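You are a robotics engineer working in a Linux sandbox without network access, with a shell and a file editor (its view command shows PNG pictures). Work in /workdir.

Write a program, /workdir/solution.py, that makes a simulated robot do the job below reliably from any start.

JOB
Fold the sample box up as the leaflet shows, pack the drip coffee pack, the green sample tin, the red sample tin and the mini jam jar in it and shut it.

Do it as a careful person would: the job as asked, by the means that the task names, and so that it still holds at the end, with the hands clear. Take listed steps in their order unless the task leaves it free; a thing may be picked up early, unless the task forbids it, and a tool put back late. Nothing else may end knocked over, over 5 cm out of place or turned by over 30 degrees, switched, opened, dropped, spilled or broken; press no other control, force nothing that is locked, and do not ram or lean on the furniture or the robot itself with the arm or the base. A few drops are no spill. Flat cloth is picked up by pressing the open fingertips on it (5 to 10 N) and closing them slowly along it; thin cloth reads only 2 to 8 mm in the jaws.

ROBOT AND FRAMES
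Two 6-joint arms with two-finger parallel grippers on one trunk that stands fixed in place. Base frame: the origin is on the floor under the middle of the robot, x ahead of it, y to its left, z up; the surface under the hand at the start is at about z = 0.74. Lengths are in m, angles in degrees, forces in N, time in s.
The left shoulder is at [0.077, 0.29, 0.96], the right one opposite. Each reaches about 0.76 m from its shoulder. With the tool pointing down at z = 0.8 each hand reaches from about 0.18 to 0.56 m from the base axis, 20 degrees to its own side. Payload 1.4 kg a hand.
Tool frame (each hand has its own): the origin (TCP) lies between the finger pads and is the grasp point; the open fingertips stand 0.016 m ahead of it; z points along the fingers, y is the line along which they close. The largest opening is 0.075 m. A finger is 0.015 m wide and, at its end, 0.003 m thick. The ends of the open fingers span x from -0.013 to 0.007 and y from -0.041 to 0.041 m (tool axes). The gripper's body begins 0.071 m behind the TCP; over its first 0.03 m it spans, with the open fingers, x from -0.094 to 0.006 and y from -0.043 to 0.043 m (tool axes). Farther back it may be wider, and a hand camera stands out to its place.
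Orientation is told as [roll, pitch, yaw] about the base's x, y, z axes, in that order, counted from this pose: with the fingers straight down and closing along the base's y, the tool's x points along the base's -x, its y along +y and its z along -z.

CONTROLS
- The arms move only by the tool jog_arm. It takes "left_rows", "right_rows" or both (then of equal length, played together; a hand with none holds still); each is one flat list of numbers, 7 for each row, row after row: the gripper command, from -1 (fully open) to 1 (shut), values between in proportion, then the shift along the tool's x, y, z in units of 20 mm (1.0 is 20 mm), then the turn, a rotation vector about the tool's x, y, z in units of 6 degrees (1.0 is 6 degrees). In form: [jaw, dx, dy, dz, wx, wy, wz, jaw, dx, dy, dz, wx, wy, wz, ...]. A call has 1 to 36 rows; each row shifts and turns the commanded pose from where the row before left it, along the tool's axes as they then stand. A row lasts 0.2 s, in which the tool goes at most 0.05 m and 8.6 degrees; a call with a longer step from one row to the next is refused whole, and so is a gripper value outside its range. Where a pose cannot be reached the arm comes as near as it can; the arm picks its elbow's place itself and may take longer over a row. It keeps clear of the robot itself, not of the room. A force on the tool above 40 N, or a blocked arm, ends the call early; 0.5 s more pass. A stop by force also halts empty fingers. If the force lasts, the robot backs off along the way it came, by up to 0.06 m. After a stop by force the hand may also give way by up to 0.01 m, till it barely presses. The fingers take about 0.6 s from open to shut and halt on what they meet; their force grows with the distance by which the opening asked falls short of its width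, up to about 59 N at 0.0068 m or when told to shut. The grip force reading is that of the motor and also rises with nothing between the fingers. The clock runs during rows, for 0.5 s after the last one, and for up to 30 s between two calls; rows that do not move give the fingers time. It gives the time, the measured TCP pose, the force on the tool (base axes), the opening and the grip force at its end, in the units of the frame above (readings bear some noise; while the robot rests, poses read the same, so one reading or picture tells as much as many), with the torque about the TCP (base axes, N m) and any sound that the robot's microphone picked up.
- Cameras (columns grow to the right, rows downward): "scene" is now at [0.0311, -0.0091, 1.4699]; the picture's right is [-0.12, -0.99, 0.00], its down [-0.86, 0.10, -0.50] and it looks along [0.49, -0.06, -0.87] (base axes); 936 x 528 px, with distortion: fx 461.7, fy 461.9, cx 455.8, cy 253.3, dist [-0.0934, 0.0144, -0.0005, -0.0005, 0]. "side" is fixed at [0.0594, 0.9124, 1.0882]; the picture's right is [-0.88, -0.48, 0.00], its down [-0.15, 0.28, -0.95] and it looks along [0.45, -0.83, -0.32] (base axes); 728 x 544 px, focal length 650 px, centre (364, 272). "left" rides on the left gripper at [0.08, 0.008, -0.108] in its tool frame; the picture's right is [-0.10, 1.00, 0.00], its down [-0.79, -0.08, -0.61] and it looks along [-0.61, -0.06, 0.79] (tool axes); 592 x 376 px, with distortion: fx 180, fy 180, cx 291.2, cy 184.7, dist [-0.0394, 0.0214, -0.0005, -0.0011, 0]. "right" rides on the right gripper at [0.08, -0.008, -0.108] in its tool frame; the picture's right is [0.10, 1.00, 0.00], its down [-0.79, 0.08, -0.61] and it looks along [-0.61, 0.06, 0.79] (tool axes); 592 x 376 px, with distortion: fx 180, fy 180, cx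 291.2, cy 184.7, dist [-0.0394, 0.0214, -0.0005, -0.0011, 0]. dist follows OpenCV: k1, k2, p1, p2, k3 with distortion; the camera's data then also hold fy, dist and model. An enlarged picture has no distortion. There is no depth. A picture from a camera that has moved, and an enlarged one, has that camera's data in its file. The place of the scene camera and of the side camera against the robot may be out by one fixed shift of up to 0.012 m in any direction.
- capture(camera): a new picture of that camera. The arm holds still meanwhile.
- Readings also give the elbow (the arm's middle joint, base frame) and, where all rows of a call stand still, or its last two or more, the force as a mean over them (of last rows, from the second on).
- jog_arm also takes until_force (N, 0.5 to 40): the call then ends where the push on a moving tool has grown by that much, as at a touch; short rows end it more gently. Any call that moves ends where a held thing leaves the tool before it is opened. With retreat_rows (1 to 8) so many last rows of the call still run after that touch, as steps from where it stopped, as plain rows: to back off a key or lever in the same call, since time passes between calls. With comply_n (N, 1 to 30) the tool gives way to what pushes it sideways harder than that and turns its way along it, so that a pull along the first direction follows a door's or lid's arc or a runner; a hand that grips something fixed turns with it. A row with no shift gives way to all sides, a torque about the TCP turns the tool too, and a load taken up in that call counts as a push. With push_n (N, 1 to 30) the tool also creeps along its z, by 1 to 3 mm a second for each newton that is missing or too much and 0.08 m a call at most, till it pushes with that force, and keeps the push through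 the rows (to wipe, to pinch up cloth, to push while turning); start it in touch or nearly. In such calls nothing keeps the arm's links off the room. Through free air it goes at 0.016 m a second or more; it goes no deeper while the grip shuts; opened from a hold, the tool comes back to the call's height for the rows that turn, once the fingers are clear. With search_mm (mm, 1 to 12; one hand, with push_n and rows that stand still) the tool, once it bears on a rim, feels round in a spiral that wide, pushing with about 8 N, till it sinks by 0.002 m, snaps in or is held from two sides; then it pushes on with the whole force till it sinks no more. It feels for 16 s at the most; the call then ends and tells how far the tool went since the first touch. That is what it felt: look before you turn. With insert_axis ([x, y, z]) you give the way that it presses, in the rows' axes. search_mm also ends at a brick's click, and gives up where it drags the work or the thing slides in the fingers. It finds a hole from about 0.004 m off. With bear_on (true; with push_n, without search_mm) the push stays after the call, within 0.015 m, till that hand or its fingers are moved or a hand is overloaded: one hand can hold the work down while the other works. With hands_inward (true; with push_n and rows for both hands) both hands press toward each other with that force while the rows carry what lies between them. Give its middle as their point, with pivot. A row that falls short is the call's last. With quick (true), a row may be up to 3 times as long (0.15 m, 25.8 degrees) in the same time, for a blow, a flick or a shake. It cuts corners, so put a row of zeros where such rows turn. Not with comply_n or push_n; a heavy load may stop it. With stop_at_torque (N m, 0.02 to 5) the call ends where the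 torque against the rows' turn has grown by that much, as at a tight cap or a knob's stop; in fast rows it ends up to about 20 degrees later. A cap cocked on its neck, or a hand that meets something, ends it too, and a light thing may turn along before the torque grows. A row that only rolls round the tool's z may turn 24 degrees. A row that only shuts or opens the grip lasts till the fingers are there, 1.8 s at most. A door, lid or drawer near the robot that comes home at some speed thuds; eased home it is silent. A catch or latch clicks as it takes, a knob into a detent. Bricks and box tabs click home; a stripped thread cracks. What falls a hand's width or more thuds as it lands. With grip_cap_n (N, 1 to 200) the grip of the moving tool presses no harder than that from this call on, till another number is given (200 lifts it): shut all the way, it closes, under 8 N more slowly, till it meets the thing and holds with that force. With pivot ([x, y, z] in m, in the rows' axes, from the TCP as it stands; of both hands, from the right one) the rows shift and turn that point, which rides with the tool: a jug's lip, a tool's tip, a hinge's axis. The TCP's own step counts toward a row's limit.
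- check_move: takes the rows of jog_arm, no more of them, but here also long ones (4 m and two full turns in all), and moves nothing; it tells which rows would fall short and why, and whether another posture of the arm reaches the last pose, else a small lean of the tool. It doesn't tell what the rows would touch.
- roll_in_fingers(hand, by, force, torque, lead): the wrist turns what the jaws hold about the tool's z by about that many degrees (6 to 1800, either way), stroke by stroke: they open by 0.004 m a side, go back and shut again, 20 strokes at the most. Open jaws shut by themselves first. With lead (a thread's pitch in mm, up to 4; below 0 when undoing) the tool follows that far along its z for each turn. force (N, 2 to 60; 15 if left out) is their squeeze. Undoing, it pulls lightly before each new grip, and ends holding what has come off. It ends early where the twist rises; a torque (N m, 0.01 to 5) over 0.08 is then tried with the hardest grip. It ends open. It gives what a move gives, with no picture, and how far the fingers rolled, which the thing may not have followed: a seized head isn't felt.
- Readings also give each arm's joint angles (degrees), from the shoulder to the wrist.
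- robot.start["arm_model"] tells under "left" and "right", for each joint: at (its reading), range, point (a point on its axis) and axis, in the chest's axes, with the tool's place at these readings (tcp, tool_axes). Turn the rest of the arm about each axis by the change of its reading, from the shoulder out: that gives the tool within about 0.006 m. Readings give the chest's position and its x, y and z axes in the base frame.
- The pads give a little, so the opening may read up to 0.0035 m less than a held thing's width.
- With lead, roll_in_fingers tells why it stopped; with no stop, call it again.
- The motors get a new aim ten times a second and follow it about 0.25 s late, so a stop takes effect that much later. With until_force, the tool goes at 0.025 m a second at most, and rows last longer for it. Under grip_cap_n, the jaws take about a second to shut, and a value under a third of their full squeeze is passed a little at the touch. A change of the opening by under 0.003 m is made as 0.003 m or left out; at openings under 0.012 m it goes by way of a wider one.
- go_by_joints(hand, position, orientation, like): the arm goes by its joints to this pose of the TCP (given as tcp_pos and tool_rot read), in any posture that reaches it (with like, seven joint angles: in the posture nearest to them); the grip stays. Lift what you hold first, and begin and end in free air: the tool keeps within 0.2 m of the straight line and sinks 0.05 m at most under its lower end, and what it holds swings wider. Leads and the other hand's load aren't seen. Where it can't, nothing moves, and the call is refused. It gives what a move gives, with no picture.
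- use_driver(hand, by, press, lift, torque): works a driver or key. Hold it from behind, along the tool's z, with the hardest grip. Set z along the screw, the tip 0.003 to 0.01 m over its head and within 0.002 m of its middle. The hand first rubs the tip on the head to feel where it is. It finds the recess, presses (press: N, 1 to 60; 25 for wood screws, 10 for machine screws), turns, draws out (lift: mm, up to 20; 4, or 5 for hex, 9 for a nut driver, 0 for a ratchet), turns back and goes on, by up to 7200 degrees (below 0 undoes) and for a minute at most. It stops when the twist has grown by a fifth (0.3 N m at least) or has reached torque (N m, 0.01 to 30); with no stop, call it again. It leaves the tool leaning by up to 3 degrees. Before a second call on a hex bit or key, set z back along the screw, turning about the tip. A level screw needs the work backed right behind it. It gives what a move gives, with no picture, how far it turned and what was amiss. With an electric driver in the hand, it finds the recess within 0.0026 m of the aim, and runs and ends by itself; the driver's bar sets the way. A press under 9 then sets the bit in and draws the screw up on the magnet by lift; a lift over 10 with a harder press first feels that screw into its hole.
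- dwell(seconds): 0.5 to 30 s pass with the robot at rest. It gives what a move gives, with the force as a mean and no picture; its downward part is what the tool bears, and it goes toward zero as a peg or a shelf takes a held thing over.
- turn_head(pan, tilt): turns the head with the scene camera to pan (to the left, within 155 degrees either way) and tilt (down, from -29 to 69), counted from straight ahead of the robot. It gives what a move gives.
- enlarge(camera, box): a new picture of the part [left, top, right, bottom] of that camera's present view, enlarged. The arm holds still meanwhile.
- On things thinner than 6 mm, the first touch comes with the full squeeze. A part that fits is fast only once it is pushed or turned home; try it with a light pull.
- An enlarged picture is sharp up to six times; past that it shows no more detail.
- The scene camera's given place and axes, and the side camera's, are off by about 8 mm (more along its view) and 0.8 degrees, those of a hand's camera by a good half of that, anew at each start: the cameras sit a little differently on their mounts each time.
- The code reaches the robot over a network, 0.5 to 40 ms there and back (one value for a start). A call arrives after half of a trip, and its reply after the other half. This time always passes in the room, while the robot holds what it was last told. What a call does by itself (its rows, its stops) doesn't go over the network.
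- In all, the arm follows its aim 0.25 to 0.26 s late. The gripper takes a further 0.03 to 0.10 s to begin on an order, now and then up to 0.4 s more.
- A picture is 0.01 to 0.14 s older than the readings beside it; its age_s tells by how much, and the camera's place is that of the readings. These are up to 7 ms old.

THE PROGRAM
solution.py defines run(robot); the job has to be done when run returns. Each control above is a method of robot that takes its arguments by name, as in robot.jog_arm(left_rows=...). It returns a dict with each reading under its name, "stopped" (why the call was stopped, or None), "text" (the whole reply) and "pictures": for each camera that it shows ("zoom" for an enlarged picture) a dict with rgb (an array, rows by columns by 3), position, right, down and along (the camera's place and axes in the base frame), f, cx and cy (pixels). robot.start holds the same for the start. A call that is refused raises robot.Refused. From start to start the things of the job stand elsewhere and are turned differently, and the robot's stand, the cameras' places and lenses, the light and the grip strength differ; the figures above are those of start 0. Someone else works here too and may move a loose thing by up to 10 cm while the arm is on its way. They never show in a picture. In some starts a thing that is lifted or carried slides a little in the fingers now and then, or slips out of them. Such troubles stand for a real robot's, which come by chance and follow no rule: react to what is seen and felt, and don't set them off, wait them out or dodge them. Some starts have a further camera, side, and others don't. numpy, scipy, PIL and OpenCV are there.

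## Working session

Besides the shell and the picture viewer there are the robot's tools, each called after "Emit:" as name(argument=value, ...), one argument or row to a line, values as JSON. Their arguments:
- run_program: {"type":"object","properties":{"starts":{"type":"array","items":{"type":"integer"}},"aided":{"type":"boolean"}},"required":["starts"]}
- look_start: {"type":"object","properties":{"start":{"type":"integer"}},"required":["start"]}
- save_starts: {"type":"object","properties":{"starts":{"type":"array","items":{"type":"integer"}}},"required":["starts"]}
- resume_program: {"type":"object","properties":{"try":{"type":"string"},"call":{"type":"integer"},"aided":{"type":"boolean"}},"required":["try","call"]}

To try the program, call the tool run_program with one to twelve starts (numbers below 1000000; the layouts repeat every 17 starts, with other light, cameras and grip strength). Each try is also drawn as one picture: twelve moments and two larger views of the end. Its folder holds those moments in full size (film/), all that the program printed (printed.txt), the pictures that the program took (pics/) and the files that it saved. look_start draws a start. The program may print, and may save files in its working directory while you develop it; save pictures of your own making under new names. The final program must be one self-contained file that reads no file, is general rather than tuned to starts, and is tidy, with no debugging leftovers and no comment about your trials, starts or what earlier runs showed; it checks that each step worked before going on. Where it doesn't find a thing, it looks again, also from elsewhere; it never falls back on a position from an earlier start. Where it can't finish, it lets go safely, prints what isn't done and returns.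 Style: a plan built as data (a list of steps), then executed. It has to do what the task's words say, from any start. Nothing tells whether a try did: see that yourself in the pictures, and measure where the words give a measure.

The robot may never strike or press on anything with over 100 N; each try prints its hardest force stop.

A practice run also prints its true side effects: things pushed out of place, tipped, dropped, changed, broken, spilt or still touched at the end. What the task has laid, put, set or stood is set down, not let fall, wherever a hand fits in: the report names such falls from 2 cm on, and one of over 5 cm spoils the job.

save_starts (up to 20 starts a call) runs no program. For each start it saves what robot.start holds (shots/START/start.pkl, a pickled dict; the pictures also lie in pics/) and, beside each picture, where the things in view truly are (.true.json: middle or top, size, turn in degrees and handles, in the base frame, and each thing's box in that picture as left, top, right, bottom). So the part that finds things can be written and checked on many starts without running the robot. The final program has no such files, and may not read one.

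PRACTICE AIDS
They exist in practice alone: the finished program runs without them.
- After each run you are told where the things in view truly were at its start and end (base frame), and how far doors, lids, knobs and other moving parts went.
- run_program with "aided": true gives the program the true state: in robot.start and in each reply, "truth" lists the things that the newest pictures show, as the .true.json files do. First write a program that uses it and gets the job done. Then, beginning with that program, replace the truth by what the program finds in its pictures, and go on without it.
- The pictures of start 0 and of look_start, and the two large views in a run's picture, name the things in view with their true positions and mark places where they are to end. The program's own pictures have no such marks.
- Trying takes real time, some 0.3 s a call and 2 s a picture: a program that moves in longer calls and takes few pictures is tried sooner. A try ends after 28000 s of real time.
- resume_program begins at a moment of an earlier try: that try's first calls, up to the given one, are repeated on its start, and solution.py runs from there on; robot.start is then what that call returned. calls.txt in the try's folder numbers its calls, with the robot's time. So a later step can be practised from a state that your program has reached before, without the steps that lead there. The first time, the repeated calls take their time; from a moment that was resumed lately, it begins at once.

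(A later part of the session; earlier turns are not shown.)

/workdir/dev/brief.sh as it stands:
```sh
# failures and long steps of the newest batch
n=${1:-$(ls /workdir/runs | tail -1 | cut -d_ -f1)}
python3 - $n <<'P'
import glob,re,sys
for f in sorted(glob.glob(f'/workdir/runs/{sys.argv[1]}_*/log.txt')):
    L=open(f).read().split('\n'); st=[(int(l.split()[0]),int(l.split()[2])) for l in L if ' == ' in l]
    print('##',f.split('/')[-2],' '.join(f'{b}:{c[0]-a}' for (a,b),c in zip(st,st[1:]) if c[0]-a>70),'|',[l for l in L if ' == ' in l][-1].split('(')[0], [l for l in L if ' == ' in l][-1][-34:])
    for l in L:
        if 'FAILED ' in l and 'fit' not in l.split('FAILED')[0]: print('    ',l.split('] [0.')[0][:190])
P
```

Emit:
run_program(
  starts=[75,76,77,78,79,80,81,82,83,84,91,121],
  aided=true,
)

```text
start 75: the program ran to its end; ended at 1656 s after 1334 calls; force stops 2, the hardest at 40 N; side effects: none; picture: runs/162_start75/film.png
truly, at the start (base frame, m): sample box middle [0.464, 0.292, 0.741], turned -2.0 degrees; drip coffee pack middle [0.442, -0.17, 0.754], turned 165.0 degrees; sample box inside top [0.465, 0.294, 0.743], turned -2.0 degrees; sample tin middle [0.531, -0.031, 0.754], turned 179.0 degrees; sample tin middle [0.407, -0.069, 0.754], turned 104.0 degrees; mini jam jar middle [0.531, 0.048, 0.757], turned -122.0 degrees; sample box left front ear middle [0.349, 0.192, 0.741], turned to -0.0 degrees (shut 90.0, open 0.0); sample box left side middle [0.353, 0.297, 0.741], turned to 0.0 degrees (shut 90.0, open 0.0); sample box front wall middle [0.46, 0.188, 0.741], turned to -0.0 degrees (shut 90.0, open 0.0); sample box left back ear middle [0.357, 0.4, 0.741], turned to 0.0 degrees (shut 90.0,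 open 0.0); sample box wall top middle [0.459, 0.159, 0.741], turned to -0.0 degrees (shut 90.0, open 0.0); sample box inner wall middle [0.458, 0.132, 0.741], turned to 0.0 degrees (shut 90.0, open 0.0); sample box back wall middle [0.469, 0.396, 0.741], turned to -0.0 degrees (shut 90.0, open 0.0); sample box right front ear middle [0.571, 0.182, 0.741], turned to -0.0 degrees (shut 90.0, open 0.0); sample box right side middle [0.576, 0.287, 0.741], turned to 0.0 degrees (shut 90.0, open 0.0); sample box left lid wing middle [0.372, 0.503, 0.741], turned to 0.0 degrees (shut 90.0, open 0.0)
truly, at the end (base frame, m): sample box middle [0.4, 0.079, 0.741], turned -15.0 degrees; drip coffee pack middle [0.373, 0.118, 0.757], turned 163.0 degrees; sample box inside top [0.4, 0.081, 0.743], turned -15.0 degrees; sample tin middle [0.357, 0.064, 0.758], turned -135.0 degrees; sample tin middle [0.422, 0.046, 0.758], turned 149.0 degrees; mini jam jar middle [0.442, 0.1, 0.76], turned -78.0 degrees; sample box left back ear middle [0.363, 0.166, 0.767], turned to 91.9 degrees (shut 90.0, open 0.0); sample box back wall middle [0.421, 0.156, 0.767], turned to 87.8 degrees (shut 90.0, open 0.0); sample box left lid wing middle [0.322, 0.104, 0.771], turned to 90.1 degrees (shut 90.0, open 0.0); sample box left side middle [0.316, 0.102, 0.767], turned to 89.6 degrees (shut 90.0, open 0.0)
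truly, parts that move: sample box left front ear turns from 90 (shut) to 0 (open) degrees: -0 at the start, -3.3 to 131.5 on the way, 89.6 at the end; sample box left side turns from 90 (shut) to 0 (open) degrees: 0 at the start, 0 to 136.1 on the way, 89.6 at the end; sample box front wall turns from 90 (shut) to 0 (open) degrees: -0 at the start, -1 to 92.4 on the way, 89.5 at the end; sample box left back ear turns from 90 (shut) to 0 (open) degrees: 0 at the start, -3.3 to 162 on the way, 91.9 at the end; sample box wall top turns from 90 (shut) to 0 (open) degrees: -0 at the start, -0.1 to 97 on the way, 80.1 at the end; sample box inner wall turns from 90 (shut) to 0 (open) degrees: 0 at the start, -4.3 to 110.7 on the way, 98.9 at the end; sample box back wall turns from 90 (shut) to 0 (open) degrees: -0 at the start, -0.3 to 90.6 on the way, 87.8 at the end; sample box right front ear turns from 90 (shut) to 0 (open) degrees: -0 at the start, -1.1 to 127.9 on the way, 89.6 at the end

start 76: the program ran to its end; ended at 1295 s after 939 calls; force stops 0; side effects: none; picture: runs/162_start76/film.png
truly, at the start (base frame, m): sample box middle [0.483, 0.067, 0.741], turned 38.0 degrees; drip coffee pack middle [0.274, -0.02, 0.754], turned 20.0 degrees; sample box inside top [0.482, 0.069, 0.743], turned 38.0 degrees; sample tin middle [0.453, -0.224, 0.754], turned -139.0 degrees; sample tin middle [0.378, -0.144, 0.754], turned -90.0 degrees; mini jam jar middle [0.606, -0.135, 0.757], turned -70.0 degrees; sample box left back ear middle [0.331, 0.08, 0.741], turned to 0.0 degrees (shut 90.0, open 0.0); sample box left lid wing middle [0.276, 0.168, 0.741], turned to 0.0 degrees (shut 90.0, open 0.0); sample box left side middle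 [0.395, -0.001, 0.741], turned to 0.0 degrees (shut 90.0, open 0.0); sample box back wall middle [0.419, 0.15, 0.741], turned to -0.0 degrees (shut 90.0, open 0.0); sample box lid middle [0.358, 0.228, 0.741], turned to 0.0 degrees (shut 90.0, open 0.0); sample box left front ear middle [0.46, -0.084, 0.741], turned to -0.0 degrees (shut 90.0, open 0.0); sample box lid flap middle [0.299, 0.302, 0.741], turned to 0.0 degrees (shut 90.0, open 0.0); sample box right lid wing middle [0.435, 0.292, 0.741], turned to 0.0 degrees (shut 90.0, open 0.0); sample box right back ear middle [0.507, 0.218, 0.741], turned to 0.0 degrees (shut 90.0, open 0.0); sample box front wall middle [0.547, -0.015, 0.741], turned to -0.0 degrees (shut 90.0, open 0.0)
truly, at the end (base frame, m): sample box middle [0.395, 0.059, 0.741], turned -15.0 degrees; drip coffee pack middle [0.372, 0.098, 0.757], turned -15.0 degrees; sample box inside top [0.396, 0.06, 0.743], turned -15.0 degrees; sample tin middle [0.355, 0.042, 0.758], turned -124.0 degrees; sample tin middle [0.42, 0.026, 0.758], turned -60.0 degrees; mini jam jar middle [0.444, 0.085, 0.76], turned -41.0 degrees; sample box left back ear middle [0.358, 0.146, 0.767], turned to 92.5 degrees (shut 90.0, open 0.0); sample box back wall middle [0.416, 0.136, 0.767], turned to 88.3 degrees (shut 90.0, open 0.0); sample box left lid wing middle [0.316, 0.084, 0.769], turned to 87.9 degrees (shut 90.0, open 0.0); sample box left side middle [0.312, 0.081, 0.767], turned to 89.7 degrees (shut 90.0, open 0.0)
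truly, parts that move: sample box left back ear turns from 90 (shut) to 0 (open) degrees: 0 at the start, -2.7 to 160.6 on the way, 92.5 at the end; sample box left lid wing turns from 90 (shut) to 0 (open) degrees: 0 at the start, 0 to 148.3 on the way, 87.9 at the end; sample box left side turns from 90 (shut) to 0 (open) degrees: 0 at the start, 0 to 135.8 on the way, 89.7 at the end; sample box back wall turns from 90 (shut) to 0 (open) degrees: -0 at the start, -0.3 to 90.7 on the way, 88.3 at the end; sample box lid turns from 90 (shut) to 0 (open) degrees: 0 at the start, 0 to 94.3 on the way, 94.3 at the end; sample box left front ear turns from 90 (shut) to 0 (open) degrees: -0 at the start, -2.7 to 133.1 on the way, 89.6 at the end; sample box lid flap turns from 90 (shut) to 0 (open) degrees: 0 at the start, 0 to 112.5 on the way, 85.6 at the end; sample box right lid wing turns from 90 (shut) to 0 (open) degrees: 0 at the start, 0 to 152.4 on the way, 89.4 at the end

start 77: the program ran to its end; ended at 1115 s after 827 calls; force stops 1, the hardest at 40 N; side effects: none; picture: runs/162_start77/film.png
truly, at the start (base frame, m): sample box middle [0.491, 0.194, 0.741], turned 43.0 degrees; drip coffee pack middle [0.311, -0.097, 0.754], turned 128.0 degrees; sample box inside top [0.49, 0.195, 0.743], turned 43.0 degrees; sample tin middle [0.364, 0.023, 0.754], turned -44.0 degrees; sample tin middle [0.572, -0.14, 0.754], turned 83.0 degrees; mini jam jar middle [0.447, -0.096, 0.757], turned 97.0 degrees; sample box left back ear middle [0.339, 0.193, 0.741], turned to 0.0 degrees (shut 90.0, open 0.0); sample box left side middle [0.41, 0.118, 0.741], turned to -0.0 degrees (shut 90.0, open 0.0); sample box back wall middle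 [0.42, 0.27, 0.741], turned to -0.0 degrees (shut 90.0, open 0.0); sample box left lid wing middle [0.276, 0.275, 0.741], turned to 0.0 degrees (shut 90.0, open 0.0); sample box lid middle [0.352, 0.342, 0.741], turned to 0.0 degrees (shut 90.0, open 0.0); sample box left front ear middle [0.482, 0.041, 0.741], turned to -0.0 degrees (shut 90.0, open 0.0); sample box right back ear middle [0.501, 0.346, 0.741], turned to 0.0 degrees (shut 90.0, open 0.0); sample box front wall middle [0.562, 0.118, 0.741], turned to -0.0 degrees (shut 90.0, open 0.0); sample box lid flap middle [0.287, 0.411, 0.741], turned to 0.0 degrees (shut 90.0, open 0.0); sample box right lid wing middle [0.424, 0.414, 0.741], turned to 0.0 degrees (shut 90.0, open 0.0)
truly, at the end (base frame, m): sample box middle [0.393, 0.053, 0.741], turned -18.0 degrees; drip coffee pack middle [0.374, 0.094, 0.757], turned 162.0 degrees; sample box inside top [0.394, 0.054, 0.743], turned -18.0 degrees; sample tin middle [0.347, 0.036, 0.758], turned -17.0 degrees; sample tin middle [0.415, 0.018, 0.758], turned 96.0 degrees; mini jam jar middle [0.443, 0.076, 0.76], turned 138.0 degrees; sample box left back ear middle [0.361, 0.143, 0.767], turned to 90.7 degrees (shut 90.0, open 0.0); sample box back wall middle [0.418, 0.129, 0.767], turned to 87.7 degrees (shut 90.0, open 0.0); sample box left lid wing middle [0.317, 0.083, 0.771], turned to 90.3 degrees (shut 90.0, open 0.0); sample box left side middle [0.311, 0.08, 0.767], turned to 89.6 degrees (shut 90.0, open 0.0)
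truly, parts that move: sample box left back ear turns from 90 (shut) to 0 (open) degrees: 0 at the start, -1.4 to 161.2 on the way, 90.7 at the end; sample box left side turns from 90 (shut) to 0 (open) degrees: -0 at the start, -0 to 135 on the way, 89.6 at the end; sample box back wall turns from 90 (shut) to 0 (open) degrees: -0 at the start, -1 to 90.6 on the way, 87.7 at the end; sample box left lid wing turns from 90 (shut) to 0 (open) degrees: 0 at the start, 0 to 151.9 on the way, 90.3 at the end; sample box lid turns from 90 (shut) to 0 (open) degrees: 0 at the start, -0.2 to 93.6 on the way, 93.6 at the end; sample box left front ear turns from 90 (shut) to 0 (open) degrees: -0 at the start, -1.5 to 133.1 on the way, 89.6 at the end; sample box right back ear turns from 90 (shut) to 0 (open) degrees: 0 at the start, -3.9 to 161.7 on the way, 90.6 at the end; sample box front wall turns from 90 (shut) to 0 (open) degrees: -0 at the start, -0 to 92.1 on the way, 89.5 at the end

start 78: the program ran to its end; ended at 1664 s after 1280 calls; force stops 1, the hardest at 40 N; side effects: none; picture: runs/162_start78/film.png
truly, at the start (base frame, m): sample box middle [0.375, 0.133, 0.741], turned -17.0 degrees; drip coffee pack middle [0.326, -0.266, 0.754], turned -36.0 degrees; sample box inside top [0.375, 0.135, 0.743], turned -17.0 degrees; sample tin middle [0.546, -0.169, 0.754], turned 74.0 degrees; sample tin middle [0.47, -0.285, 0.754], turned 63.0 degrees; mini jam jar middle [0.33, -0.143, 0.757], turned 97.0 degrees; sample box left front ear middle [0.238, 0.065, 0.741], turned to -0.0 degrees (shut 90.0, open 0.0); sample box wall top middle [0.337, 0.006, 0.741], turned to -0.0 degrees (shut 90.0, open 0.0); sample box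 front wall middle [0.345, 0.033, 0.741], turned to -0.0 degrees (shut 90.0, open 0.0); sample box inner wall middle [0.329, -0.02, 0.741], turned to 0.0 degrees (shut 90.0, open 0.0); sample box left side middle [0.268, 0.165, 0.741], turned to 0.0 degrees (shut 90.0, open 0.0); sample box right front ear middle [0.451, 0.001, 0.741], turned to -0.0 degrees (shut 90.0, open 0.0); sample box right side middle [0.482, 0.101, 0.741], turned to 0.0 degrees (shut 90.0, open 0.0); sample box left back ear middle [0.298, 0.265, 0.741], turned to 0.0 degrees (shut 90.0, open 0.0); sample box back wall middle [0.404, 0.233, 0.741], turned to -0.0 degrees (shut 90.0, open 0.0); sample box right back ear middle [0.511, 0.201, 0.741], turned to 0.0 degrees (shut 90.0, open 0.0)
truly, at the end (base frame, m): sample box middle [0.387, 0.058, 0.741], turned -16.0 degrees; drip coffee pack middle [0.364, 0.097, 0.757], turned -16.0 degrees; sample box inside top [0.387, 0.06, 0.743], turned -16.0 degrees; sample tin middle [0.345, 0.041, 0.758], turned 84.0 degrees; sample tin middle [0.412, 0.023, 0.757], turned 63.0 degrees; mini jam jar middle [0.434, 0.079, 0.76], turned 173.0 degrees; sample box left back ear middle [0.352, 0.146, 0.767], turned to 91.9 degrees (shut 90.0, open 0.0); sample box back wall middle [0.409, 0.134, 0.767], turned to 89.8 degrees (shut 90.0, open 0.0); sample box left lid wing middle [0.309, 0.084, 0.769], turned to 89.4 degrees (shut 90.0, open 0.0); sample box left side middle [0.303, 0.083, 0.767], turned to 89.6 degrees (shut 90.0, open 0.0)
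truly, parts that move: sample box left front ear turns from 90 (shut) to 0 (open) degrees: -0 at the start, -1.3 to 129 on the way, 89.6 at the end; sample box wall top turns from 90 (shut) to 0 (open) degrees: -0 at the start, -0.1 to 97.4 on the way, 79.3 at the end; sample box front wall turns from 90 (shut) to 0 (open) degrees: -0 at the start, -0.1 to 92.2 on the way, 89.5 at the end; sample box inner wall turns from 90 (shut) to 0 (open) degrees: 0 at the start, -1.1 to 109.3 on the way, 99.8 at the end; sample box left side turns from 90 (shut) to 0 (open) degrees: 0 at the start, 0 to 134.9 on the way, 89.6 at the end; sample box right front ear turns from 90 (shut) to 0 (open) degrees: -0 at the start, -0 to 132.9 on the way, 89.6 at the end; sample box right side turns from 90 (shut) to 0 (open) degrees: 0 at the start, 0 to 124 on the way, 88.6 at the end; sample box left back ear turns from 90 (shut) to 0 (open) degrees: 0 at the start, -1.3 to 159.3 on the way, 91.9 at the end

start 79: the program ran to its end; ended at 1191 s after 908 calls; force stops 1, the hardest at 40 N; side effects: none; picture: runs/162_start79/film.png
truly, at the start (base frame, m): sample box middle [0.374, 0.197, 0.741], turned -3.0 degrees; drip coffee pack middle [0.463, -0.042, 0.754], turned 95.0 degrees; sample box inside top [0.374, 0.198, 0.743], turned -3.0 degrees; sample tin middle [0.578, -0.033, 0.754], turned 36.0 degrees; sample tin middle [0.507, -0.136, 0.754], turned 152.0 degrees; mini jam jar middle [0.286, -0.149, 0.757], turned 130.0 degrees; sample box left side middle [0.263, 0.203, 0.741], turned to 0.0 degrees (shut 90.0, open 0.0); sample box left front ear middle [0.257, 0.098, 0.741], turned to -0.0 degrees (shut 90.0, open 0.0); sample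 box front wall middle [0.368, 0.093, 0.741], turned to -0.0 degrees (shut 90.0, open 0.0); sample box wall top middle [0.366, 0.064, 0.741], turned to -0.0 degrees (shut 90.0, open 0.0); sample box left back ear middle [0.269, 0.307, 0.741], turned to 0.0 degrees (shut 90.0, open 0.0); sample box inner wall middle [0.365, 0.036, 0.741], turned to -0.0 degrees (shut 90.0, open 0.0); sample box back wall middle [0.38, 0.301, 0.741], turned to -0.0 degrees (shut 90.0, open 0.0); sample box right side middle [0.486, 0.19, 0.741], turned to 0.0 degrees (shut 90.0, open 0.0); sample box right front ear middle [0.479, 0.085, 0.741], turned to -0.0 degrees (shut 90.0, open 0.0); sample box right back ear middle [0.492, 0.294, 0.741], turned to 0.0 degrees (shut 90.0, open 0.0)
truly, at the end (base frame, m): sample box middle [0.388, 0.063, 0.741], turned -14.0 degrees; drip coffee pack middle [0.365, 0.102, 0.757], turned -14.0 degrees; sample box inside top [0.388, 0.064, 0.743], turned -14.0 degrees; sample tin middle [0.344, 0.043, 0.758], turned 22.0 degrees; sample tin middle [0.413, 0.029, 0.758], turned -161.0 degrees; mini jam jar middle [0.436, 0.094, 0.76], turned 176.0 degrees; sample box left back ear middle [0.35, 0.15, 0.767], turned to 90.2 degrees (shut 90.0, open 0.0); sample box back wall middle [0.408, 0.14, 0.767], turned to 87.6 degrees (shut 90.0, open 0.0); sample box left lid wing middle [0.309, 0.087, 0.772], turned to 88.2 degrees (shut 90.0, open 0.0); sample box left side middle [0.304, 0.084, 0.767], turned to 89.5 degrees (shut 90.0, open 0.0)
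truly, parts that move: sample box left side turns from 90 (shut) to 0 (open) degrees: 0 at the start, 0 to 134.4 on the way, 89.5 at the end; sample box left front ear turns from 90 (shut) to 0 (open) degrees: -0 at the start, -0.4 to 128.4 on the way, 89.6 at the end; sample box front wall turns from 90 (shut) to 0 (open) degrees: -0 at the start, -1 to 92.1 on the way, 89.5 at the end; sample box wall top turns from 90 (shut) to 0 (open) degrees: -0 at the start, -0.1 to 98.3 on the way, 79.8 at the end; sample box left back ear turns from 90 (shut) to 0 (open) degrees: 0 at the start, -0.4 to 162.6 on the way, 90.2 at the end; sample box inner wall turns from 90 (shut) to 0 (open) degrees: -0 at the start, -2.2 to 109.9 on the way, 99.2 at the end; sample box back wall turns from 90 (shut) to 0 (open) degrees: -0 at the start, -1.8 to 90.6 on the way, 87.6 at the end; sample box right side turns from 90 (shut) to 0 (open) degrees: 0 at the start, 0 to 137.1 on the way, 89.6 at the end

start 80: the program ran to its end; ended at 1006 s after 763 calls; force stops 0; side effects: none; picture: runs/162_start80/film.png
truly, at the start (base frame, m): sample box middle [0.353, 0.104, 0.741], turned 1.0 degrees; drip coffee pack middle [0.291, -0.306, 0.754], turned -16.0 degrees; sample box inside top [0.353, 0.105, 0.743], turned 1.0 degrees; sample tin middle [0.35, -0.15, 0.754], turned 6.0 degrees; sample tin middle [0.428, -0.322, 0.754], turned -27.0 degrees; mini jam jar middle [0.236, -0.138, 0.757], turned -81.0 degrees; sample box left front ear middle [0.244, -0.004, 0.741], turned to -0.0 degrees (shut 90.0, open 0.0); sample box left side middle [0.242, 0.101, 0.741], turned to 0.0 degrees (shut 90.0, open 0.0); sample box front wall middle [0.356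, -0.001, 0.741], turned to -0.0 degrees (shut 90.0, open 0.0); sample box wall top middle [0.356, -0.029, 0.741], turned to -0.0 degrees (shut 90.0, open 0.0); sample box inner wall middle [0.357, -0.057, 0.741], turned to -0.0 degrees (shut 90.0, open 0.0); sample box left back ear middle [0.24, 0.205, 0.741], turned to 0.0 degrees (shut 90.0, open 0.0); sample box back wall middle [0.351, 0.208, 0.741], turned to -0.0 degrees (shut 90.0, open 0.0); sample box right front ear middle [0.467, 0.001, 0.741], turned to -0.0 degrees (shut 90.0, open 0.0); sample box right side middle [0.465, 0.106, 0.741], turned to 0.0 degrees (shut 90.0, open 0.0); sample box right back ear middle [0.463, 0.21, 0.741], turned to 0.0 degrees (shut 90.0, open 0.0)
truly, at the end (base frame, m): sample box middle [0.377, 0.055, 0.741], turned -13.0 degrees; drip coffee pack middle [0.355, 0.097, 0.757], turned -14.0 degrees; sample box inside top [0.377, 0.057, 0.743], turned -13.0 degrees; sample tin middle [0.337, 0.037, 0.758], turned 52.0 degrees; sample tin middle [0.404, 0.023, 0.758], turned 19.0 degrees; mini jam jar middle [0.426, 0.086, 0.76], turned -34.0 degrees; sample box left back ear middle [0.338, 0.143, 0.767], turned to 89.7 degrees (shut 90.0, open 0.0); sample box back wall middle [0.396, 0.133, 0.767], turned to 88.6 degrees (shut 90.0, open 0.0); sample box left lid wing middle [0.298, 0.078, 0.769], turned to 89.8 degrees (shut 90.0, open 0.0); sample box left side middle [0.293, 0.075, 0.767], turned to 89.6 degrees (shut 90.0, open 0.0); sample box right back ear middle [0.452, 0.114, 0.767], turned to 91.5 degrees (shut 90.0, open 0.0)
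truly, parts that move: sample box left front ear turns from 90 (shut) to 0 (open) degrees: -0 at the start, -1.3 to 129 on the way, 89.6 at the end; sample box left side turns from 90 (shut) to 0 (open) degrees: 0 at the start, 0 to 134.9 on the way, 89.6 at the end; sample box front wall turns from 90 (shut) to 0 (open) degrees: -0 at the start, -0 to 91.5 on the way, 89.5 at the end; sample box wall top turns from 90 (shut) to 0 (open) degrees: -0 at the start, -0.2 to 97.5 on the way, 79.8 at the end; sample box inner wall turns from 90 (shut) to 0 (open) degrees: -0 at the start, -1.4 to 110.9 on the way, 99.5 at the end; sample box left back ear turns from 90 (shut) to 0 (open) degrees: 0 at the start, -1.2 to 162.2 on the way, 89.7 at the end; sample box back wall turns from 90 (shut) to 0 (open) degrees: -0 at the start, -1.1 to 90.6 on the way, 88.6 at the end; sample box right front ear turns from 90 (shut) to 0 (open) degrees: -0 at the start, -2.8 to 127.1 on the way, 89.6 at the end

start 81: the program ran to its end; ended at 1051 s after 789 calls; force stops 0; side effects: none; picture: runs/162_start81/film.png
truly, at the start (base frame, m): sample box middle [0.504, 0.278, 0.741], turned 21.0 degrees; drip coffee pack middle [0.328, -0.077, 0.754], turned -89.0 degrees; sample box inside top [0.504, 0.28, 0.743], turned 21.0 degrees; sample tin middle [0.463, -0.03, 0.754], turned 137.0 degrees; sample tin middle [0.31, 0.029, 0.754], turned 178.0 degrees; mini jam jar middle [0.536, 0.051, 0.757], turned 80.0 degrees; sample box left back ear middle [0.363, 0.335, 0.741], turned to 0.0 degrees (shut 90.0, open 0.0); sample box left side middle [0.4, 0.238, 0.741], turned to 0.0 degrees (shut 90.0, open 0.0); sample box left lid wing middle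 [0.335, 0.434, 0.741], turned to 0.0 degrees (shut 90.0, open 0.0); sample box left front ear middle [0.438, 0.14, 0.741], turned to -0.0 degrees (shut 90.0, open 0.0); sample box back wall middle [0.467, 0.376, 0.741], turned to -0.0 degrees (shut 90.0, open 0.0); sample box lid middle [0.431, 0.468, 0.741], turned to 0.0 degrees (shut 90.0, open 0.0); sample box front wall middle [0.542, 0.181, 0.741], turned to -0.0 degrees (shut 90.0, open 0.0); sample box wall top middle [0.552, 0.155, 0.741], turned to -0.0 degrees (shut 90.0, open 0.0); sample box inner wall middle [0.562, 0.128, 0.741], turned to -0.0 degrees (shut 90.0, open 0.0); sample box lid flap middle [0.397, 0.556, 0.741], turned to 0.0 degrees (shut 90.0, open 0.0)
truly, at the end (base frame, m): sample box middle [0.393, 0.061, 0.741], turned -15.0 degrees; drip coffee pack middle [0.368, 0.102, 0.757], turned 165.0 degrees; sample box inside top [0.393, 0.063, 0.743], turned -15.0 degrees; sample tin middle [0.349, 0.04, 0.758], turned 169.0 degrees; sample tin middle [0.418, 0.025, 0.758], turned 179.0 degrees; mini jam jar middle [0.437, 0.081, 0.76], turned 126.0 degrees; sample box left back ear middle [0.355, 0.15, 0.767], turned to 89.5 degrees (shut 90.0, open 0.0); sample box back wall middle [0.413, 0.138, 0.767], turned to 88.4 degrees (shut 90.0, open 0.0); sample box left lid wing middle [0.314, 0.086, 0.77], turned to 89.5 degrees (shut 90.0, open 0.0); sample box left side middle [0.309, 0.083, 0.767], turned to 89.5 degrees (shut 90.0, open 0.0)
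truly, parts that move: sample box left back ear turns from 90 (shut) to 0 (open) degrees: 0 at the start, -2.5 to 162.7 on the way, 89.5 at the end; sample box left side turns from 90 (shut) to 0 (open) degrees: 0 at the start, 0 to 135.7 on the way, 89.5 at the end; sample box left lid wing turns from 90 (shut) to 0 (open) degrees: 0 at the start, 0 to 150.8 on the way, 89.5 at the end; sample box left front ear turns from 90 (shut) to 0 (open) degrees: -0 at the start, -2.5 to 129.5 on the way, 89.6 at the end; sample box back wall turns from 90 (shut) to 0 (open) degrees: -0 at the start, -1.1 to 90.6 on the way, 88.4 at the end; sample box lid turns from 90 (shut) to 0 (open) degrees: 0 at the start, -0.2 to 93.5 on the way, 93.5 at the end; sample box front wall turns from 90 (shut) to 0 (open) degrees: -0 at the start, -0 to 92 on the way, 89.5 at the end; sample box wall top turns from 90 (shut) to 0 (open) degrees: -0 at the start, -0.1 to 98.3 on the way, 80.2 at the end

start 82: the program ran to its end; ended at 1114 s after 814 calls; force stops 3, the hardest at 40 N; side effects: none; picture: runs/162_start82/film.png
truly, at the start (base frame, m): sample box middle [0.337, 0.298, 0.741], turned 21.0 degrees; drip coffee pack middle [0.379, -0.083, 0.754], turned 174.0 degrees; sample box inside top [0.337, 0.3, 0.743], turned 21.0 degrees; sample tin middle [0.479, -0.147, 0.754], turned 91.0 degrees; sample tin middle [0.542, 0.089, 0.754], turned -5.0 degrees; mini jam jar middle [0.287, 0.006, 0.757], turned -12.0 degrees; sample box back wall middle [0.301, 0.396, 0.741], turned to -0.0 degrees (shut 90.0, open 0.0); sample box left side middle [0.233, 0.259, 0.741], turned to 0.0 degrees (shut 90.0, open 0.0); sample box front wall middle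 [0.374, 0.2, 0.741], turned to -0.0 degrees (shut 90.0, open 0.0); sample box right side middle [0.442, 0.337, 0.741], turned to 0.0 degrees (shut 90.0, open 0.0); sample box left back ear middle [0.196, 0.356, 0.741], turned to 0.0 degrees (shut 90.0, open 0.0); sample box wall top middle [0.384, 0.174, 0.741], turned to -0.0 degrees (shut 90.0, open 0.0); sample box right back ear middle [0.405, 0.434, 0.741], turned to 0.0 degrees (shut 90.0, open 0.0); sample box left front ear middle [0.27, 0.161, 0.741], turned to -0.0 degrees (shut 90.0, open 0.0); sample box right front ear middle [0.479, 0.239, 0.741], turned to -0.0 degrees (shut 90.0, open 0.0); sample box inner wall middle [0.394, 0.148, 0.741], turned to -0.0 degrees (shut 90.0, open 0.0)
truly, at the end (base frame, m): sample box middle [0.384, 0.066, 0.741], turned -15.0 degrees; drip coffee pack middle [0.363, 0.105, 0.757], turned 164.0 degrees; sample box inside top [0.385, 0.068, 0.743], turned -15.0 degrees; sample tin middle [0.344, 0.051, 0.758], turned 120.0 degrees; sample tin middle [0.409, 0.036, 0.758], turned -36.0 degrees; mini jam jar middle [0.432, 0.091, 0.76], turned 33.0 degrees; sample box left back ear middle [0.348, 0.154, 0.767], turned to 91.2 degrees (shut 90.0, open 0.0); sample box back wall middle [0.405, 0.143, 0.767], turned to 89.5 degrees (shut 90.0, open 0.0); sample box left lid wing middle [0.305, 0.091, 0.769], turned to 87.9 degrees (shut 90.0, open 0.0); sample box left side middle [0.301, 0.089, 0.767], turned to 89.6 degrees (shut 90.0, open 0.0)
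truly, parts that move: sample box back wall turns from 90 (shut) to 0 (open) degrees: -0 at the start, -1.2 to 90.6 on the way, 89.5 at the end; sample box left side turns from 90 (shut) to 0 (open) degrees: 0 at the start, 0 to 135.2 on the way, 89.6 at the end; sample box front wall turns from 90 (shut) to 0 (open) degrees: -0 at the start, -0 to 92.1 on the way, 89.5 at the end; sample box right side turns from 90 (shut) to 0 (open) degrees: 0 at the start, 0 to 133.2 on the way, 89.4 at the end; sample box left back ear turns from 90 (shut) to 0 (open) degrees: 0 at the start, -1.8 to 160.5 on the way, 91.2 at the end; sample box wall top turns from 90 (shut) to 0 (open) degrees: -0 at the start, -0.2 to 97.2 on the way, 80.2 at the end; sample box right back ear turns from 90 (shut) to 0 (open) degrees: 0 at the start, 0 to 162.1 on the way, 93.6 at the end; sample box left front ear turns from 90 (shut) to 0 (open) degrees: -0 at the start, -1.8 to 130.3 on the way, 89.6 at the end

start 83: the program ran to its end; ended at 1268 s after 954 calls; force stops 2, the hardest at 40 N; side effects: none; picture: runs/162_start83/film.png
truly, at the start (base frame, m): sample box middle [0.383, 0.217, 0.741], turned 26.0 degrees; drip coffee pack middle [0.446, -0.053, 0.754], turned 31.0 degrees; sample box inside top [0.383, 0.219, 0.743], turned 26.0 degrees; sample tin middle [0.546, 0.001, 0.754], turned 141.0 degrees; sample tin middle [0.648, -0.125, 0.754], turned 108.0 degrees; mini jam jar middle [0.359, -0.162, 0.757], turned -145.0 degrees; sample box left side middle [0.283, 0.168, 0.741], turned to 0.0 degrees (shut 90.0, open 0.0); sample box front wall middle [0.429, 0.123, 0.741], turned to -0.0 degrees (shut 90.0, open 0.0); sample box left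 front ear middle [0.329, 0.074, 0.741], turned to -0.0 degrees (shut 90.0, open 0.0); sample box wall top middle [0.441, 0.098, 0.741], turned to -0.0 degrees (shut 90.0, open 0.0); sample box back wall middle [0.338, 0.311, 0.741], turned to -0.0 degrees (shut 90.0, open 0.0); sample box left back ear middle [0.238, 0.262, 0.741], turned to 0.0 degrees (shut 90.0, open 0.0); sample box inner wall middle [0.453, 0.073, 0.741], turned to -0.0 degrees (shut 90.0, open 0.0); sample box right side middle [0.484, 0.266, 0.741], turned to -0.0 degrees (shut 90.0, open 0.0); sample box right front ear middle [0.53, 0.171, 0.741], turned to -0.0 degrees (shut 90.0, open 0.0); sample box right back ear middle [0.439, 0.359, 0.741], turned to 0.0 degrees (shut 90.0, open 0.0)
truly, at the end (base frame, m): sample box middle [0.387, 0.056, 0.741], turned -13.0 degrees; drip coffee pack middle [0.361, 0.093, 0.757], turned -14.0 degrees; sample box inside top [0.387, 0.057, 0.743], turned -13.0 degrees; sample tin middle [0.349, 0.041, 0.758], turned 129.0 degrees; sample tin middle [0.415, 0.024, 0.758], turned 124.0 degrees; mini jam jar middle [0.433, 0.083, 0.76], turned -112.0 degrees; sample box left back ear middle [0.347, 0.142, 0.767], turned to 90.6 degrees (shut 90.0, open 0.0); sample box back wall middle [0.405, 0.133, 0.767], turned to 88.4 degrees (shut 90.0, open 0.0); sample box left lid wing middle [0.308, 0.078, 0.769], turned to 89.6 degrees (shut 90.0, open 0.0); sample box left side middle [0.303, 0.075, 0.767], turned to 89.6 degrees (shut 90.0, open 0.0); sample box right back ear middle [0.461, 0.114, 0.767], turned to 94.4 degrees (shut 90.0, open 0.0)
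truly, parts that move: sample box left side turns from 90 (shut) to 0 (open) degrees: 0 at the start, 0 to 136.1 on the way, 89.6 at the end; sample box front wall turns from 90 (shut) to 0 (open) degrees: -0 at the start, -0.1 to 93.4 on the way, 89.5 at the end; sample box left front ear turns from 90 (shut) to 0 (open) degrees: -0 at the start, -3.3 to 131.7 on the way, 89.6 at the end; sample box wall top turns from 90 (shut) to 0 (open) degrees: -0 at the start, -0.1 to 98.3 on the way, 82.4 at the end; sample box back wall turns from 90 (shut) to 0 (open) degrees: -0 at the start, -0.6 to 90.7 on the way, 88.4 at the end; sample box left back ear turns from 90 (shut) to 0 (open) degrees: 0 at the start, -3.3 to 160.8 on the way, 90.6 at the end; sample box inner wall turns from 90 (shut) to 0 (open) degrees: -0 at the start, -3.2 to 111.8 on the way, 96.7 at the end; sample box right side turns from 90 (shut) to 0 (open) degrees: -0 at the start, -0 to 130.9 on the way, 89.9 at the end

start 84: the program ran to its end; ended at 1156 s after 872 calls; force stops 0; side effects: none; picture: runs/162_start84/film.png
truly, at the start (base frame, m): sample box middle [0.33, 0.201, 0.741], turned -4.0 degrees; drip coffee pack middle [0.34, -0.142, 0.754], turned -177.0 degrees; sample box inside top [0.33, 0.202, 0.743], turned -4.0 degrees; sample tin middle [0.522, -0.167, 0.754], turned -86.0 degrees; sample tin middle [0.384, -0.055, 0.754], turned 156.0 degrees; mini jam jar middle [0.549, 0.052, 0.757], turned 116.0 degrees; sample box front wall middle [0.323, 0.097, 0.741], turned to -0.0 degrees (shut 90.0, open 0.0); sample box left side middle [0.218, 0.208, 0.741], turned to 0.0 degrees (shut 90.0, open 0.0); sample box wall top middle [0.321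, 0.068, 0.741], turned to -0.0 degrees (shut 90.0, open 0.0); sample box left front ear middle [0.211, 0.103, 0.741], turned to -0.0 degrees (shut 90.0, open 0.0); sample box inner wall middle [0.319, 0.04, 0.741], turned to -0.0 degrees (shut 90.0, open 0.0); sample box right side middle [0.441, 0.193, 0.741], turned to 0.0 degrees (shut 90.0, open 0.0); sample box back wall middle [0.337, 0.305, 0.741], turned to -0.0 degrees (shut 90.0, open 0.0); sample box right front ear middle [0.434, 0.088, 0.741], turned to -0.0 degrees (shut 90.0, open 0.0); sample box left back ear middle [0.225, 0.311, 0.741], turned to 0.0 degrees (shut 90.0, open 0.0); sample box right back ear middle [0.448, 0.297, 0.741], turned to 0.0 degrees (shut 90.0, open 0.0)
truly, at the end (base frame, m): sample box middle [0.388, 0.055, 0.741], turned -12.0 degrees; drip coffee pack middle [0.363, 0.096, 0.757], turned 167.0 degrees; sample box inside top [0.388, 0.057, 0.743], turned -12.0 degrees; sample tin middle [0.346, 0.036, 0.758], turned -82.0 degrees; sample tin middle [0.414, 0.022, 0.758], turned -104.0 degrees; mini jam jar middle [0.435, 0.088, 0.76], turned 148.0 degrees; sample box left back ear middle [0.346, 0.14, 0.767], turned to 92.9 degrees (shut 90.0, open 0.0); sample box back wall middle [0.405, 0.133, 0.767], turned to 88.0 degrees (shut 90.0, open 0.0); sample box left lid wing middle [0.309, 0.076, 0.769], turned to 91.1 degrees (shut 90.0, open 0.0); sample box left side middle [0.303, 0.073, 0.767], turned to 89.8 degrees (shut 90.0, open 0.0)
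truly, parts that move: sample box front wall turns from 90 (shut) to 0 (open) degrees: -0 at the start, -0.1 to 92.9 on the way, 89.5 at the end; sample box left side turns from 90 (shut) to 0 (open) degrees: 0 at the start, 0 to 135.5 on the way, 89.8 at the end; sample box wall top turns from 90 (shut) to 0 (open) degrees: -0 at the start, -0.2 to 98.5 on the way, 80.5 at the end; sample box left front ear turns from 90 (shut) to 0 (open) degrees: -0 at the start, -2.2 to 133 on the way, 89.6 at the end; sample box inner wall turns from 90 (shut) to 0 (open) degrees: -0 at the start, -1.3 to 108.6 on the way, 98.6 at the end; sample box right side turns from 90 (shut) to 0 (open) degrees: 0 at the start, 0 to 134.2 on the way, 90 at the end; sample box back wall turns from 90 (shut) to 0 (open) degrees: -0 at the start, -1.5 to 90.6 on the way, 88 at the end; sample box right front ear turns from 90 (shut) to 0 (open) degrees: -0 at the start, -0.5 to 127.3 on the way, 89.6 at the end

start 91: the program ran to its end; ended at 1118 s after 845 calls; force stops 0; side effects: none; picture: runs/162_start91/film.png
truly, at the start (base frame, m): sample box middle [0.422, 0.237, 0.741], turned 14.0 degrees; drip coffee pack middle [0.328, -0.214, 0.754], turned -99.0 degrees; sample box inside top [0.422, 0.238, 0.743], turned 14.0 degrees; sample tin middle [0.421, -0.146, 0.754], turned 11.0 degrees; sample tin middle [0.265, -0.031, 0.754], turned 13.0 degrees; mini jam jar middle [0.555, 0.018, 0.757], turned 12.0 degrees; sample box left side middle [0.314, 0.21, 0.741], turned to 0.0 degrees (shut 90.0, open 0.0); sample box left front ear middle [0.339, 0.108, 0.741], turned to -0.0 degrees (shut 90.0, open 0.0); sample box front wall middle [0.447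, 0.135, 0.741], turned to -0.0 degrees (shut 90.0, open 0.0); sample box wall top middle [0.453, 0.108, 0.741], turned to -0.0 degrees (shut 90.0, open 0.0); sample box inner wall middle [0.46, 0.081, 0.741], turned to -0.0 degrees (shut 90.0, open 0.0); sample box left back ear middle [0.29, 0.311, 0.741], turned to 0.0 degrees (shut 90.0, open 0.0); sample box back wall middle [0.398, 0.338, 0.741], turned to -0.0 degrees (shut 90.0, open 0.0); sample box right side middle [0.531, 0.263, 0.741], turned to 0.0 degrees (shut 90.0, open 0.0); sample box right front ear middle [0.555, 0.161, 0.741], turned to -0.0 degrees (shut 90.0, open 0.0); sample box right back ear middle [0.506, 0.364, 0.741], turned to 0.0 degrees (shut 90.0, open 0.0)
truly, at the end (base frame, m): sample box middle [0.391, 0.07, 0.741], turned -15.0 degrees; drip coffee pack middle [0.367, 0.109, 0.757], turned 165.0 degrees; sample box inside top [0.392, 0.072, 0.743], turned -15.0 degrees; sample tin middle [0.349, 0.05, 0.758], turned 56.0 degrees; sample tin middle [0.416, 0.035, 0.758], turned 66.0 degrees; mini jam jar middle [0.437, 0.091, 0.76], turned 56.0 degrees; sample box left back ear middle [0.354, 0.158, 0.767], turned to 92.3 degrees (shut 90.0, open 0.0); sample box back wall middle [0.412, 0.147, 0.767], turned to 89.7 degrees (shut 90.0, open 0.0); sample box left lid wing middle [0.312, 0.094, 0.77], turned to 87.9 degrees (shut 90.0, open 0.0); sample box left side middle [0.308, 0.093, 0.767], turned to 89.5 degrees (shut 90.0, open 0.0)
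truly, parts that move: sample box left side turns from 90 (shut) to 0 (open) degrees: 0 at the start, 0 to 134.1 on the way, 89.5 at the end; sample box left front ear turns from 90 (shut) to 0 (open) degrees: -0 at the start, -0 to 128 on the way, 89.6 at the end; sample box front wall turns from 90 (shut) to 0 (open) degrees: -0 at the start, -0.1 to 91.6 on the way, 89.5 at the end; sample box wall top turns from 90 (shut) to 0 (open) degrees: -0 at the start, -0.1 to 97.1 on the way, 79.3 at the end; sample box inner wall turns from 90 (shut) to 0 (open) degrees: -0 at the start, -1.4 to 111 on the way, 99.8 at the end; sample box left back ear turns from 90 (shut) to 0 (open) degrees: 0 at the start, 0 to 160.5 on the way, 92.3 at the end; sample box back wall turns from 90 (shut) to 0 (open) degrees: -0 at the start, -1.7 to 90.7 on the way, 89.7 at the end; sample box right side turns from 90 (shut) to 0 (open) degrees: 0 at the start, 0 to 130.6 on the way, 89.4 at the end

start 121: the program ran to its end; ended at 1213 s after 926 calls; force stops 1, the hardest at 40 N; side effects: none; picture: runs/162_start121/film.png
truly, at the start (base frame, m): sample box middle [0.479, 0.123, 0.741], turned -27.0 degrees; drip coffee pack middle [0.489, -0.297, 0.754], turned 61.0 degrees; sample box inside top [0.48, 0.124, 0.743], turned -27.0 degrees; sample tin middle [0.624, -0.115, 0.754], turned -159.0 degrees; sample tin middle [0.361, -0.121, 0.754], turned 11.0 degrees; mini jam jar middle [0.397, -0.198, 0.757], turned 133.0 degrees; sample box left front ear middle [0.332, 0.081, 0.741], turned to -0.0 degrees (shut 90.0, open 0.0); sample box left side middle [0.38, 0.174, 0.741], turned to 0.0 degrees (shut 90.0, open 0.0); sample box front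 wall middle [0.431, 0.03, 0.741], turned to -0.0 degrees (shut 90.0, open 0.0); sample box wall top middle [0.418, 0.005, 0.741], turned to -0.0 degrees (shut 90.0, open 0.0); sample box inner wall middle [0.405, -0.02, 0.741], turned to -0.0 degrees (shut 90.0, open 0.0); sample box left back ear middle [0.428, 0.266, 0.741], turned to 0.0 degrees (shut 90.0, open 0.0); sample box right front ear middle [0.53, -0.022, 0.741], turned to -0.0 degrees (shut 90.0, open 0.0); sample box back wall middle [0.527, 0.215, 0.741], turned to -0.0 degrees (shut 90.0, open 0.0); sample box right side middle [0.579, 0.071, 0.741], turned to 0.0 degrees (shut 90.0, open 0.0); sample box left lid wing middle [0.485, 0.352, 0.741], turned to 0.0 degrees (shut 90.0, open 0.0)
truly, at the end (base frame, m): sample box middle [0.373, 0.075, 0.741], turned -10.0 degrees; drip coffee pack middle [0.347, 0.112, 0.757], turned -9.0 degrees; sample box inside top [0.373, 0.077, 0.743], turned -10.0 degrees; sample tin middle [0.333, 0.058, 0.758], turned -155.0 degrees; sample tin middle [0.401, 0.043, 0.758], turned 31.0 degrees; mini jam jar middle [0.42, 0.109, 0.76], turned -177.0 degrees; sample box left back ear middle [0.327, 0.158, 0.767], turned to 93.1 degrees (shut 90.0, open 0.0); sample box back wall middle [0.386, 0.154, 0.767], turned to 88.0 degrees (shut 90.0, open 0.0); sample box left lid wing middle [0.292, 0.093, 0.771], turned to 88.9 degrees (shut 90.0, open 0.0); sample box left side middle [0.287, 0.09, 0.767], turned to 89.5 degrees (shut 90.0, open 0.0); sample box right back ear middle [0.443, 0.138, 0.767], turned to 93.1 degrees (shut 90.0, open 0.0); sample box lid middle [0.374, 0.082, 0.79], turned to 93.0 degrees (shut 90.0, open 0.0)
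truly, parts that move: sample box left front ear turns from 90 (shut) to 0 (open) degrees: -0 at the start, -0.1 to 128 on the way, 89.6 at the end; sample box left side turns from 90 (shut) to 0 (open) degrees: 0 at the start, -0.1 to 134.1 on the way, 89.5 at the end; sample box front wall turns from 90 (shut) to 0 (open) degrees: -0 at the start, -0.1 to 93.3 on the way, 89.5 at the end; sample box wall top turns from 90 (shut) to 0 (open) degrees: -0 at the start, -0.1 to 98 on the way, 80.3 at the end; sample box inner wall turns from 90 (shut) to 0 (open) degrees: -0 at the start, -0.6 to 111.4 on the way, 99.2 at the end; sample box left back ear turns from 90 (shut) to 0 (open) degrees: 0 at the start, 0 to 163.9 on the way, 93.1 at the end; sample box right front ear turns from 90 (shut) to 0 (open) degrees: -0 at the start, -0 to 130.8 on the way, 89.6 at the end; sample box back wall turns from 90 (shut) to 0 (open) degrees: -0 at the start, -0.3 to 90.7 on the way, 88 at the end
```

```bash
cd /workdir; sh dev/brief.sh 162; for s in 75 76 77 78 79 80 81 82 83 84 91 121; do tail -1 runs/162_start$s/log.txt | cut -c1-190; done
```

```text
## 162_start121 4:76 6:189 12:170 17:105 23:104 | 1213 == 24 end  =99 B=88 Lid=93 Fl=86 LW=89 RW=88]
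## 162_start75 4:109 6:103 8:278 11:99 12:110 12:181 17:139 18:78 23:107 | 1656 == 24 end  =99 B=88 Lid=93 Fl=87 LW=90 RW=88]
     567 FAILED Trouble('the left wall does not stay up') [('fold', 1499)
     935 FAILED Trouble('the box is lost from sight') [('close_front_wall', 1771), ('hold_base', 1518), ('hold_down', 1507), ('watch', 1058)
     960 FAILED Trouble('the box is lost from sight') [('close_front_wall', 1771), ('hold_base', 1518), ('hold_down', 1507), ('watch', 1058)
## 162_start76 4:133 6:108 8:84 12:104 17:156 18:114 23:108 | 1295 == 24 end  =99 B=88 Lid=94 Fl=86 LW=88 RW=89]
## 162_start77 4:88 8:83 12:161 17:108 18:90 23:110 | 1114 == 24 end  =98 B=88 Lid=94 Fl=86 LW=90 RW=88]
## 162_start78 6:126 12:158 16:83 17:115 18:299 18:216 23:107 | 1664 == 24 end  100 B=90 Lid=93 Fl=87 LW=89 RW=88]
     1158 FAILED Trouble('the left wing does not stay up') [('fold', 1499)
     1515 FAILED Trouble('the jam jar cannot be gripped') [('pack', 1822), ('carry', 1345), ('take', 1339)
## 162_start79 4:97 6:108 12:113 17:105 18:181 23:104 | 1190 == 24 end  =99 B=88 Lid=92 Fl=87 LW=88 RW=88]
## 162_start80 12:121 17:82 18:99 23:108 | 1006 == 24 end  100 B=89 Lid=94 Fl=86 LW=90 RW=90]
## 162_start81 4:116 6:87 12:118 17:103 18:71 23:109 | 1051 == 24 end  =99 B=88 Lid=94 Fl=86 LW=90 RW=88]
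## 162_start82 4:96 8:77 12:154 17:96 18:79 23:111 | 1114 == 24 end  =99 B=90 Lid=93 Fl=87 LW=88 RW=89]
## 162_start83 4:98 12:158 17:212 18:125 23:108 | 1268 == 24 end  =97 B=88 Lid=94 Fl=86 LW=90 RW=88]
## 162_start84 4:100 12:125 17:104 18:117 23:103 | 1156 == 24 end  =99 B=88 Lid=94 Fl=85 LW=91 RW=88]
## 162_start91 4:134 11:79 12:116 17:101 18:81 23:128 | 1118 == 24 end  100 B=90 Lid=92 Fl=88 LW=88 RW=90]
1656 == 24 end (call 1334, real 2423) [0.400 0.079 y-15 t0 L=90 R=90 LFe=90 RFe=90 LBe=92 RBe=92 F=90 T=80 I=99 B=88 Lid=93 Fl=87 LW=90 RW=88]
1295 == 24 end (call 939, real 1971) [0.395 0.059 y-15 t0 L=90 R=90 LFe=90 RFe=90 LBe=92 RBe=95 F=90 T=80 I=99 B=88 Lid=94 Fl=86 LW=88 RW=89]
1114 == 24 end (call 827, real 1803) [0.393 0.053 y-18 t0 L=90 R=90 LFe=90 RFe=90 LBe=91 RBe=91 F=90 T=82 I=98 B=88 Lid=94 Fl=86 LW=90 RW=88]
1664 == 24 end (call 1280, real 2473) [0.387 0.058 y-16 t0 L=90 R=89 LFe=90 RFe=90 LBe=92 RBe=93 F=90 T=79 I=100 B=90 Lid=93 Fl=87 LW=89 RW=88]
1190 == 24 end (call 908, real 1846) [0.388 0.063 y-14 t0 L=90 R=90 LFe=90 RFe=90 LBe=90 RBe=90 F=90 T=80 I=99 B=88 Lid=92 Fl=87 LW=88 RW=88]
1006 == 24 end (call 763, real 1677) [0.377 0.055 y-13 t0 L=90 R=90 LFe=90 RFe=90 LBe=90 RBe=92 F=90 T=80 I=100 B=89 Lid=94 Fl=86 LW=90 RW=90]
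1051 == 24 end (call 789, real 1675) [0.393 0.061 y-15 t0 L=90 R=90 LFe=90 RFe=90 LBe=90 RBe=94 F=90 T=80 I=99 B=88 Lid=94 Fl=86 LW=90 RW=88]
1114 == 24 end (call 814, real 1725) [0.384 0.066 y-15 t0 L=90 R=89 LFe=90 RFe=90 LBe=91 RBe=94 F=90 T=80 I=99 B=90 Lid=93 Fl=87 LW=88 RW=89]
1268 == 24 end (call 954, real 2012) [0.387 0.056 y-13 t0 L=90 R=90 LFe=90 RFe=90 LBe=91 RBe=94 F=90 T=82 I=97 B=88 Lid=94 Fl=86 LW=90 RW=88]
1156 == 24 end (call 872, real 1761) [0.388 0.055 y-12 t0 L=90 R=90 LFe=90 RFe=90 LBe=93 RBe=93 F=90 T=80 I=99 B=88 Lid=94 Fl=85 LW=91 RW=88]
1118 == 24 end (call 845, real 1709) [0.391 0.070 y-15 t0 L=90 R=89 LFe=90 RFe=90 LBe=92 RBe=94 F=90 T=79 I=100 B=90 Lid=92 Fl=88 LW=88 RW=90]
1213 == 24 end (call 926, real 1836) [0.373 0.075 y-10 t0 L=90 R=90 LFe=90 RFe=90 LBe=93 RBe=93 F=90 T=80 I=99 B=88 Lid=93 Fl=86 LW=89 RW=88]
```

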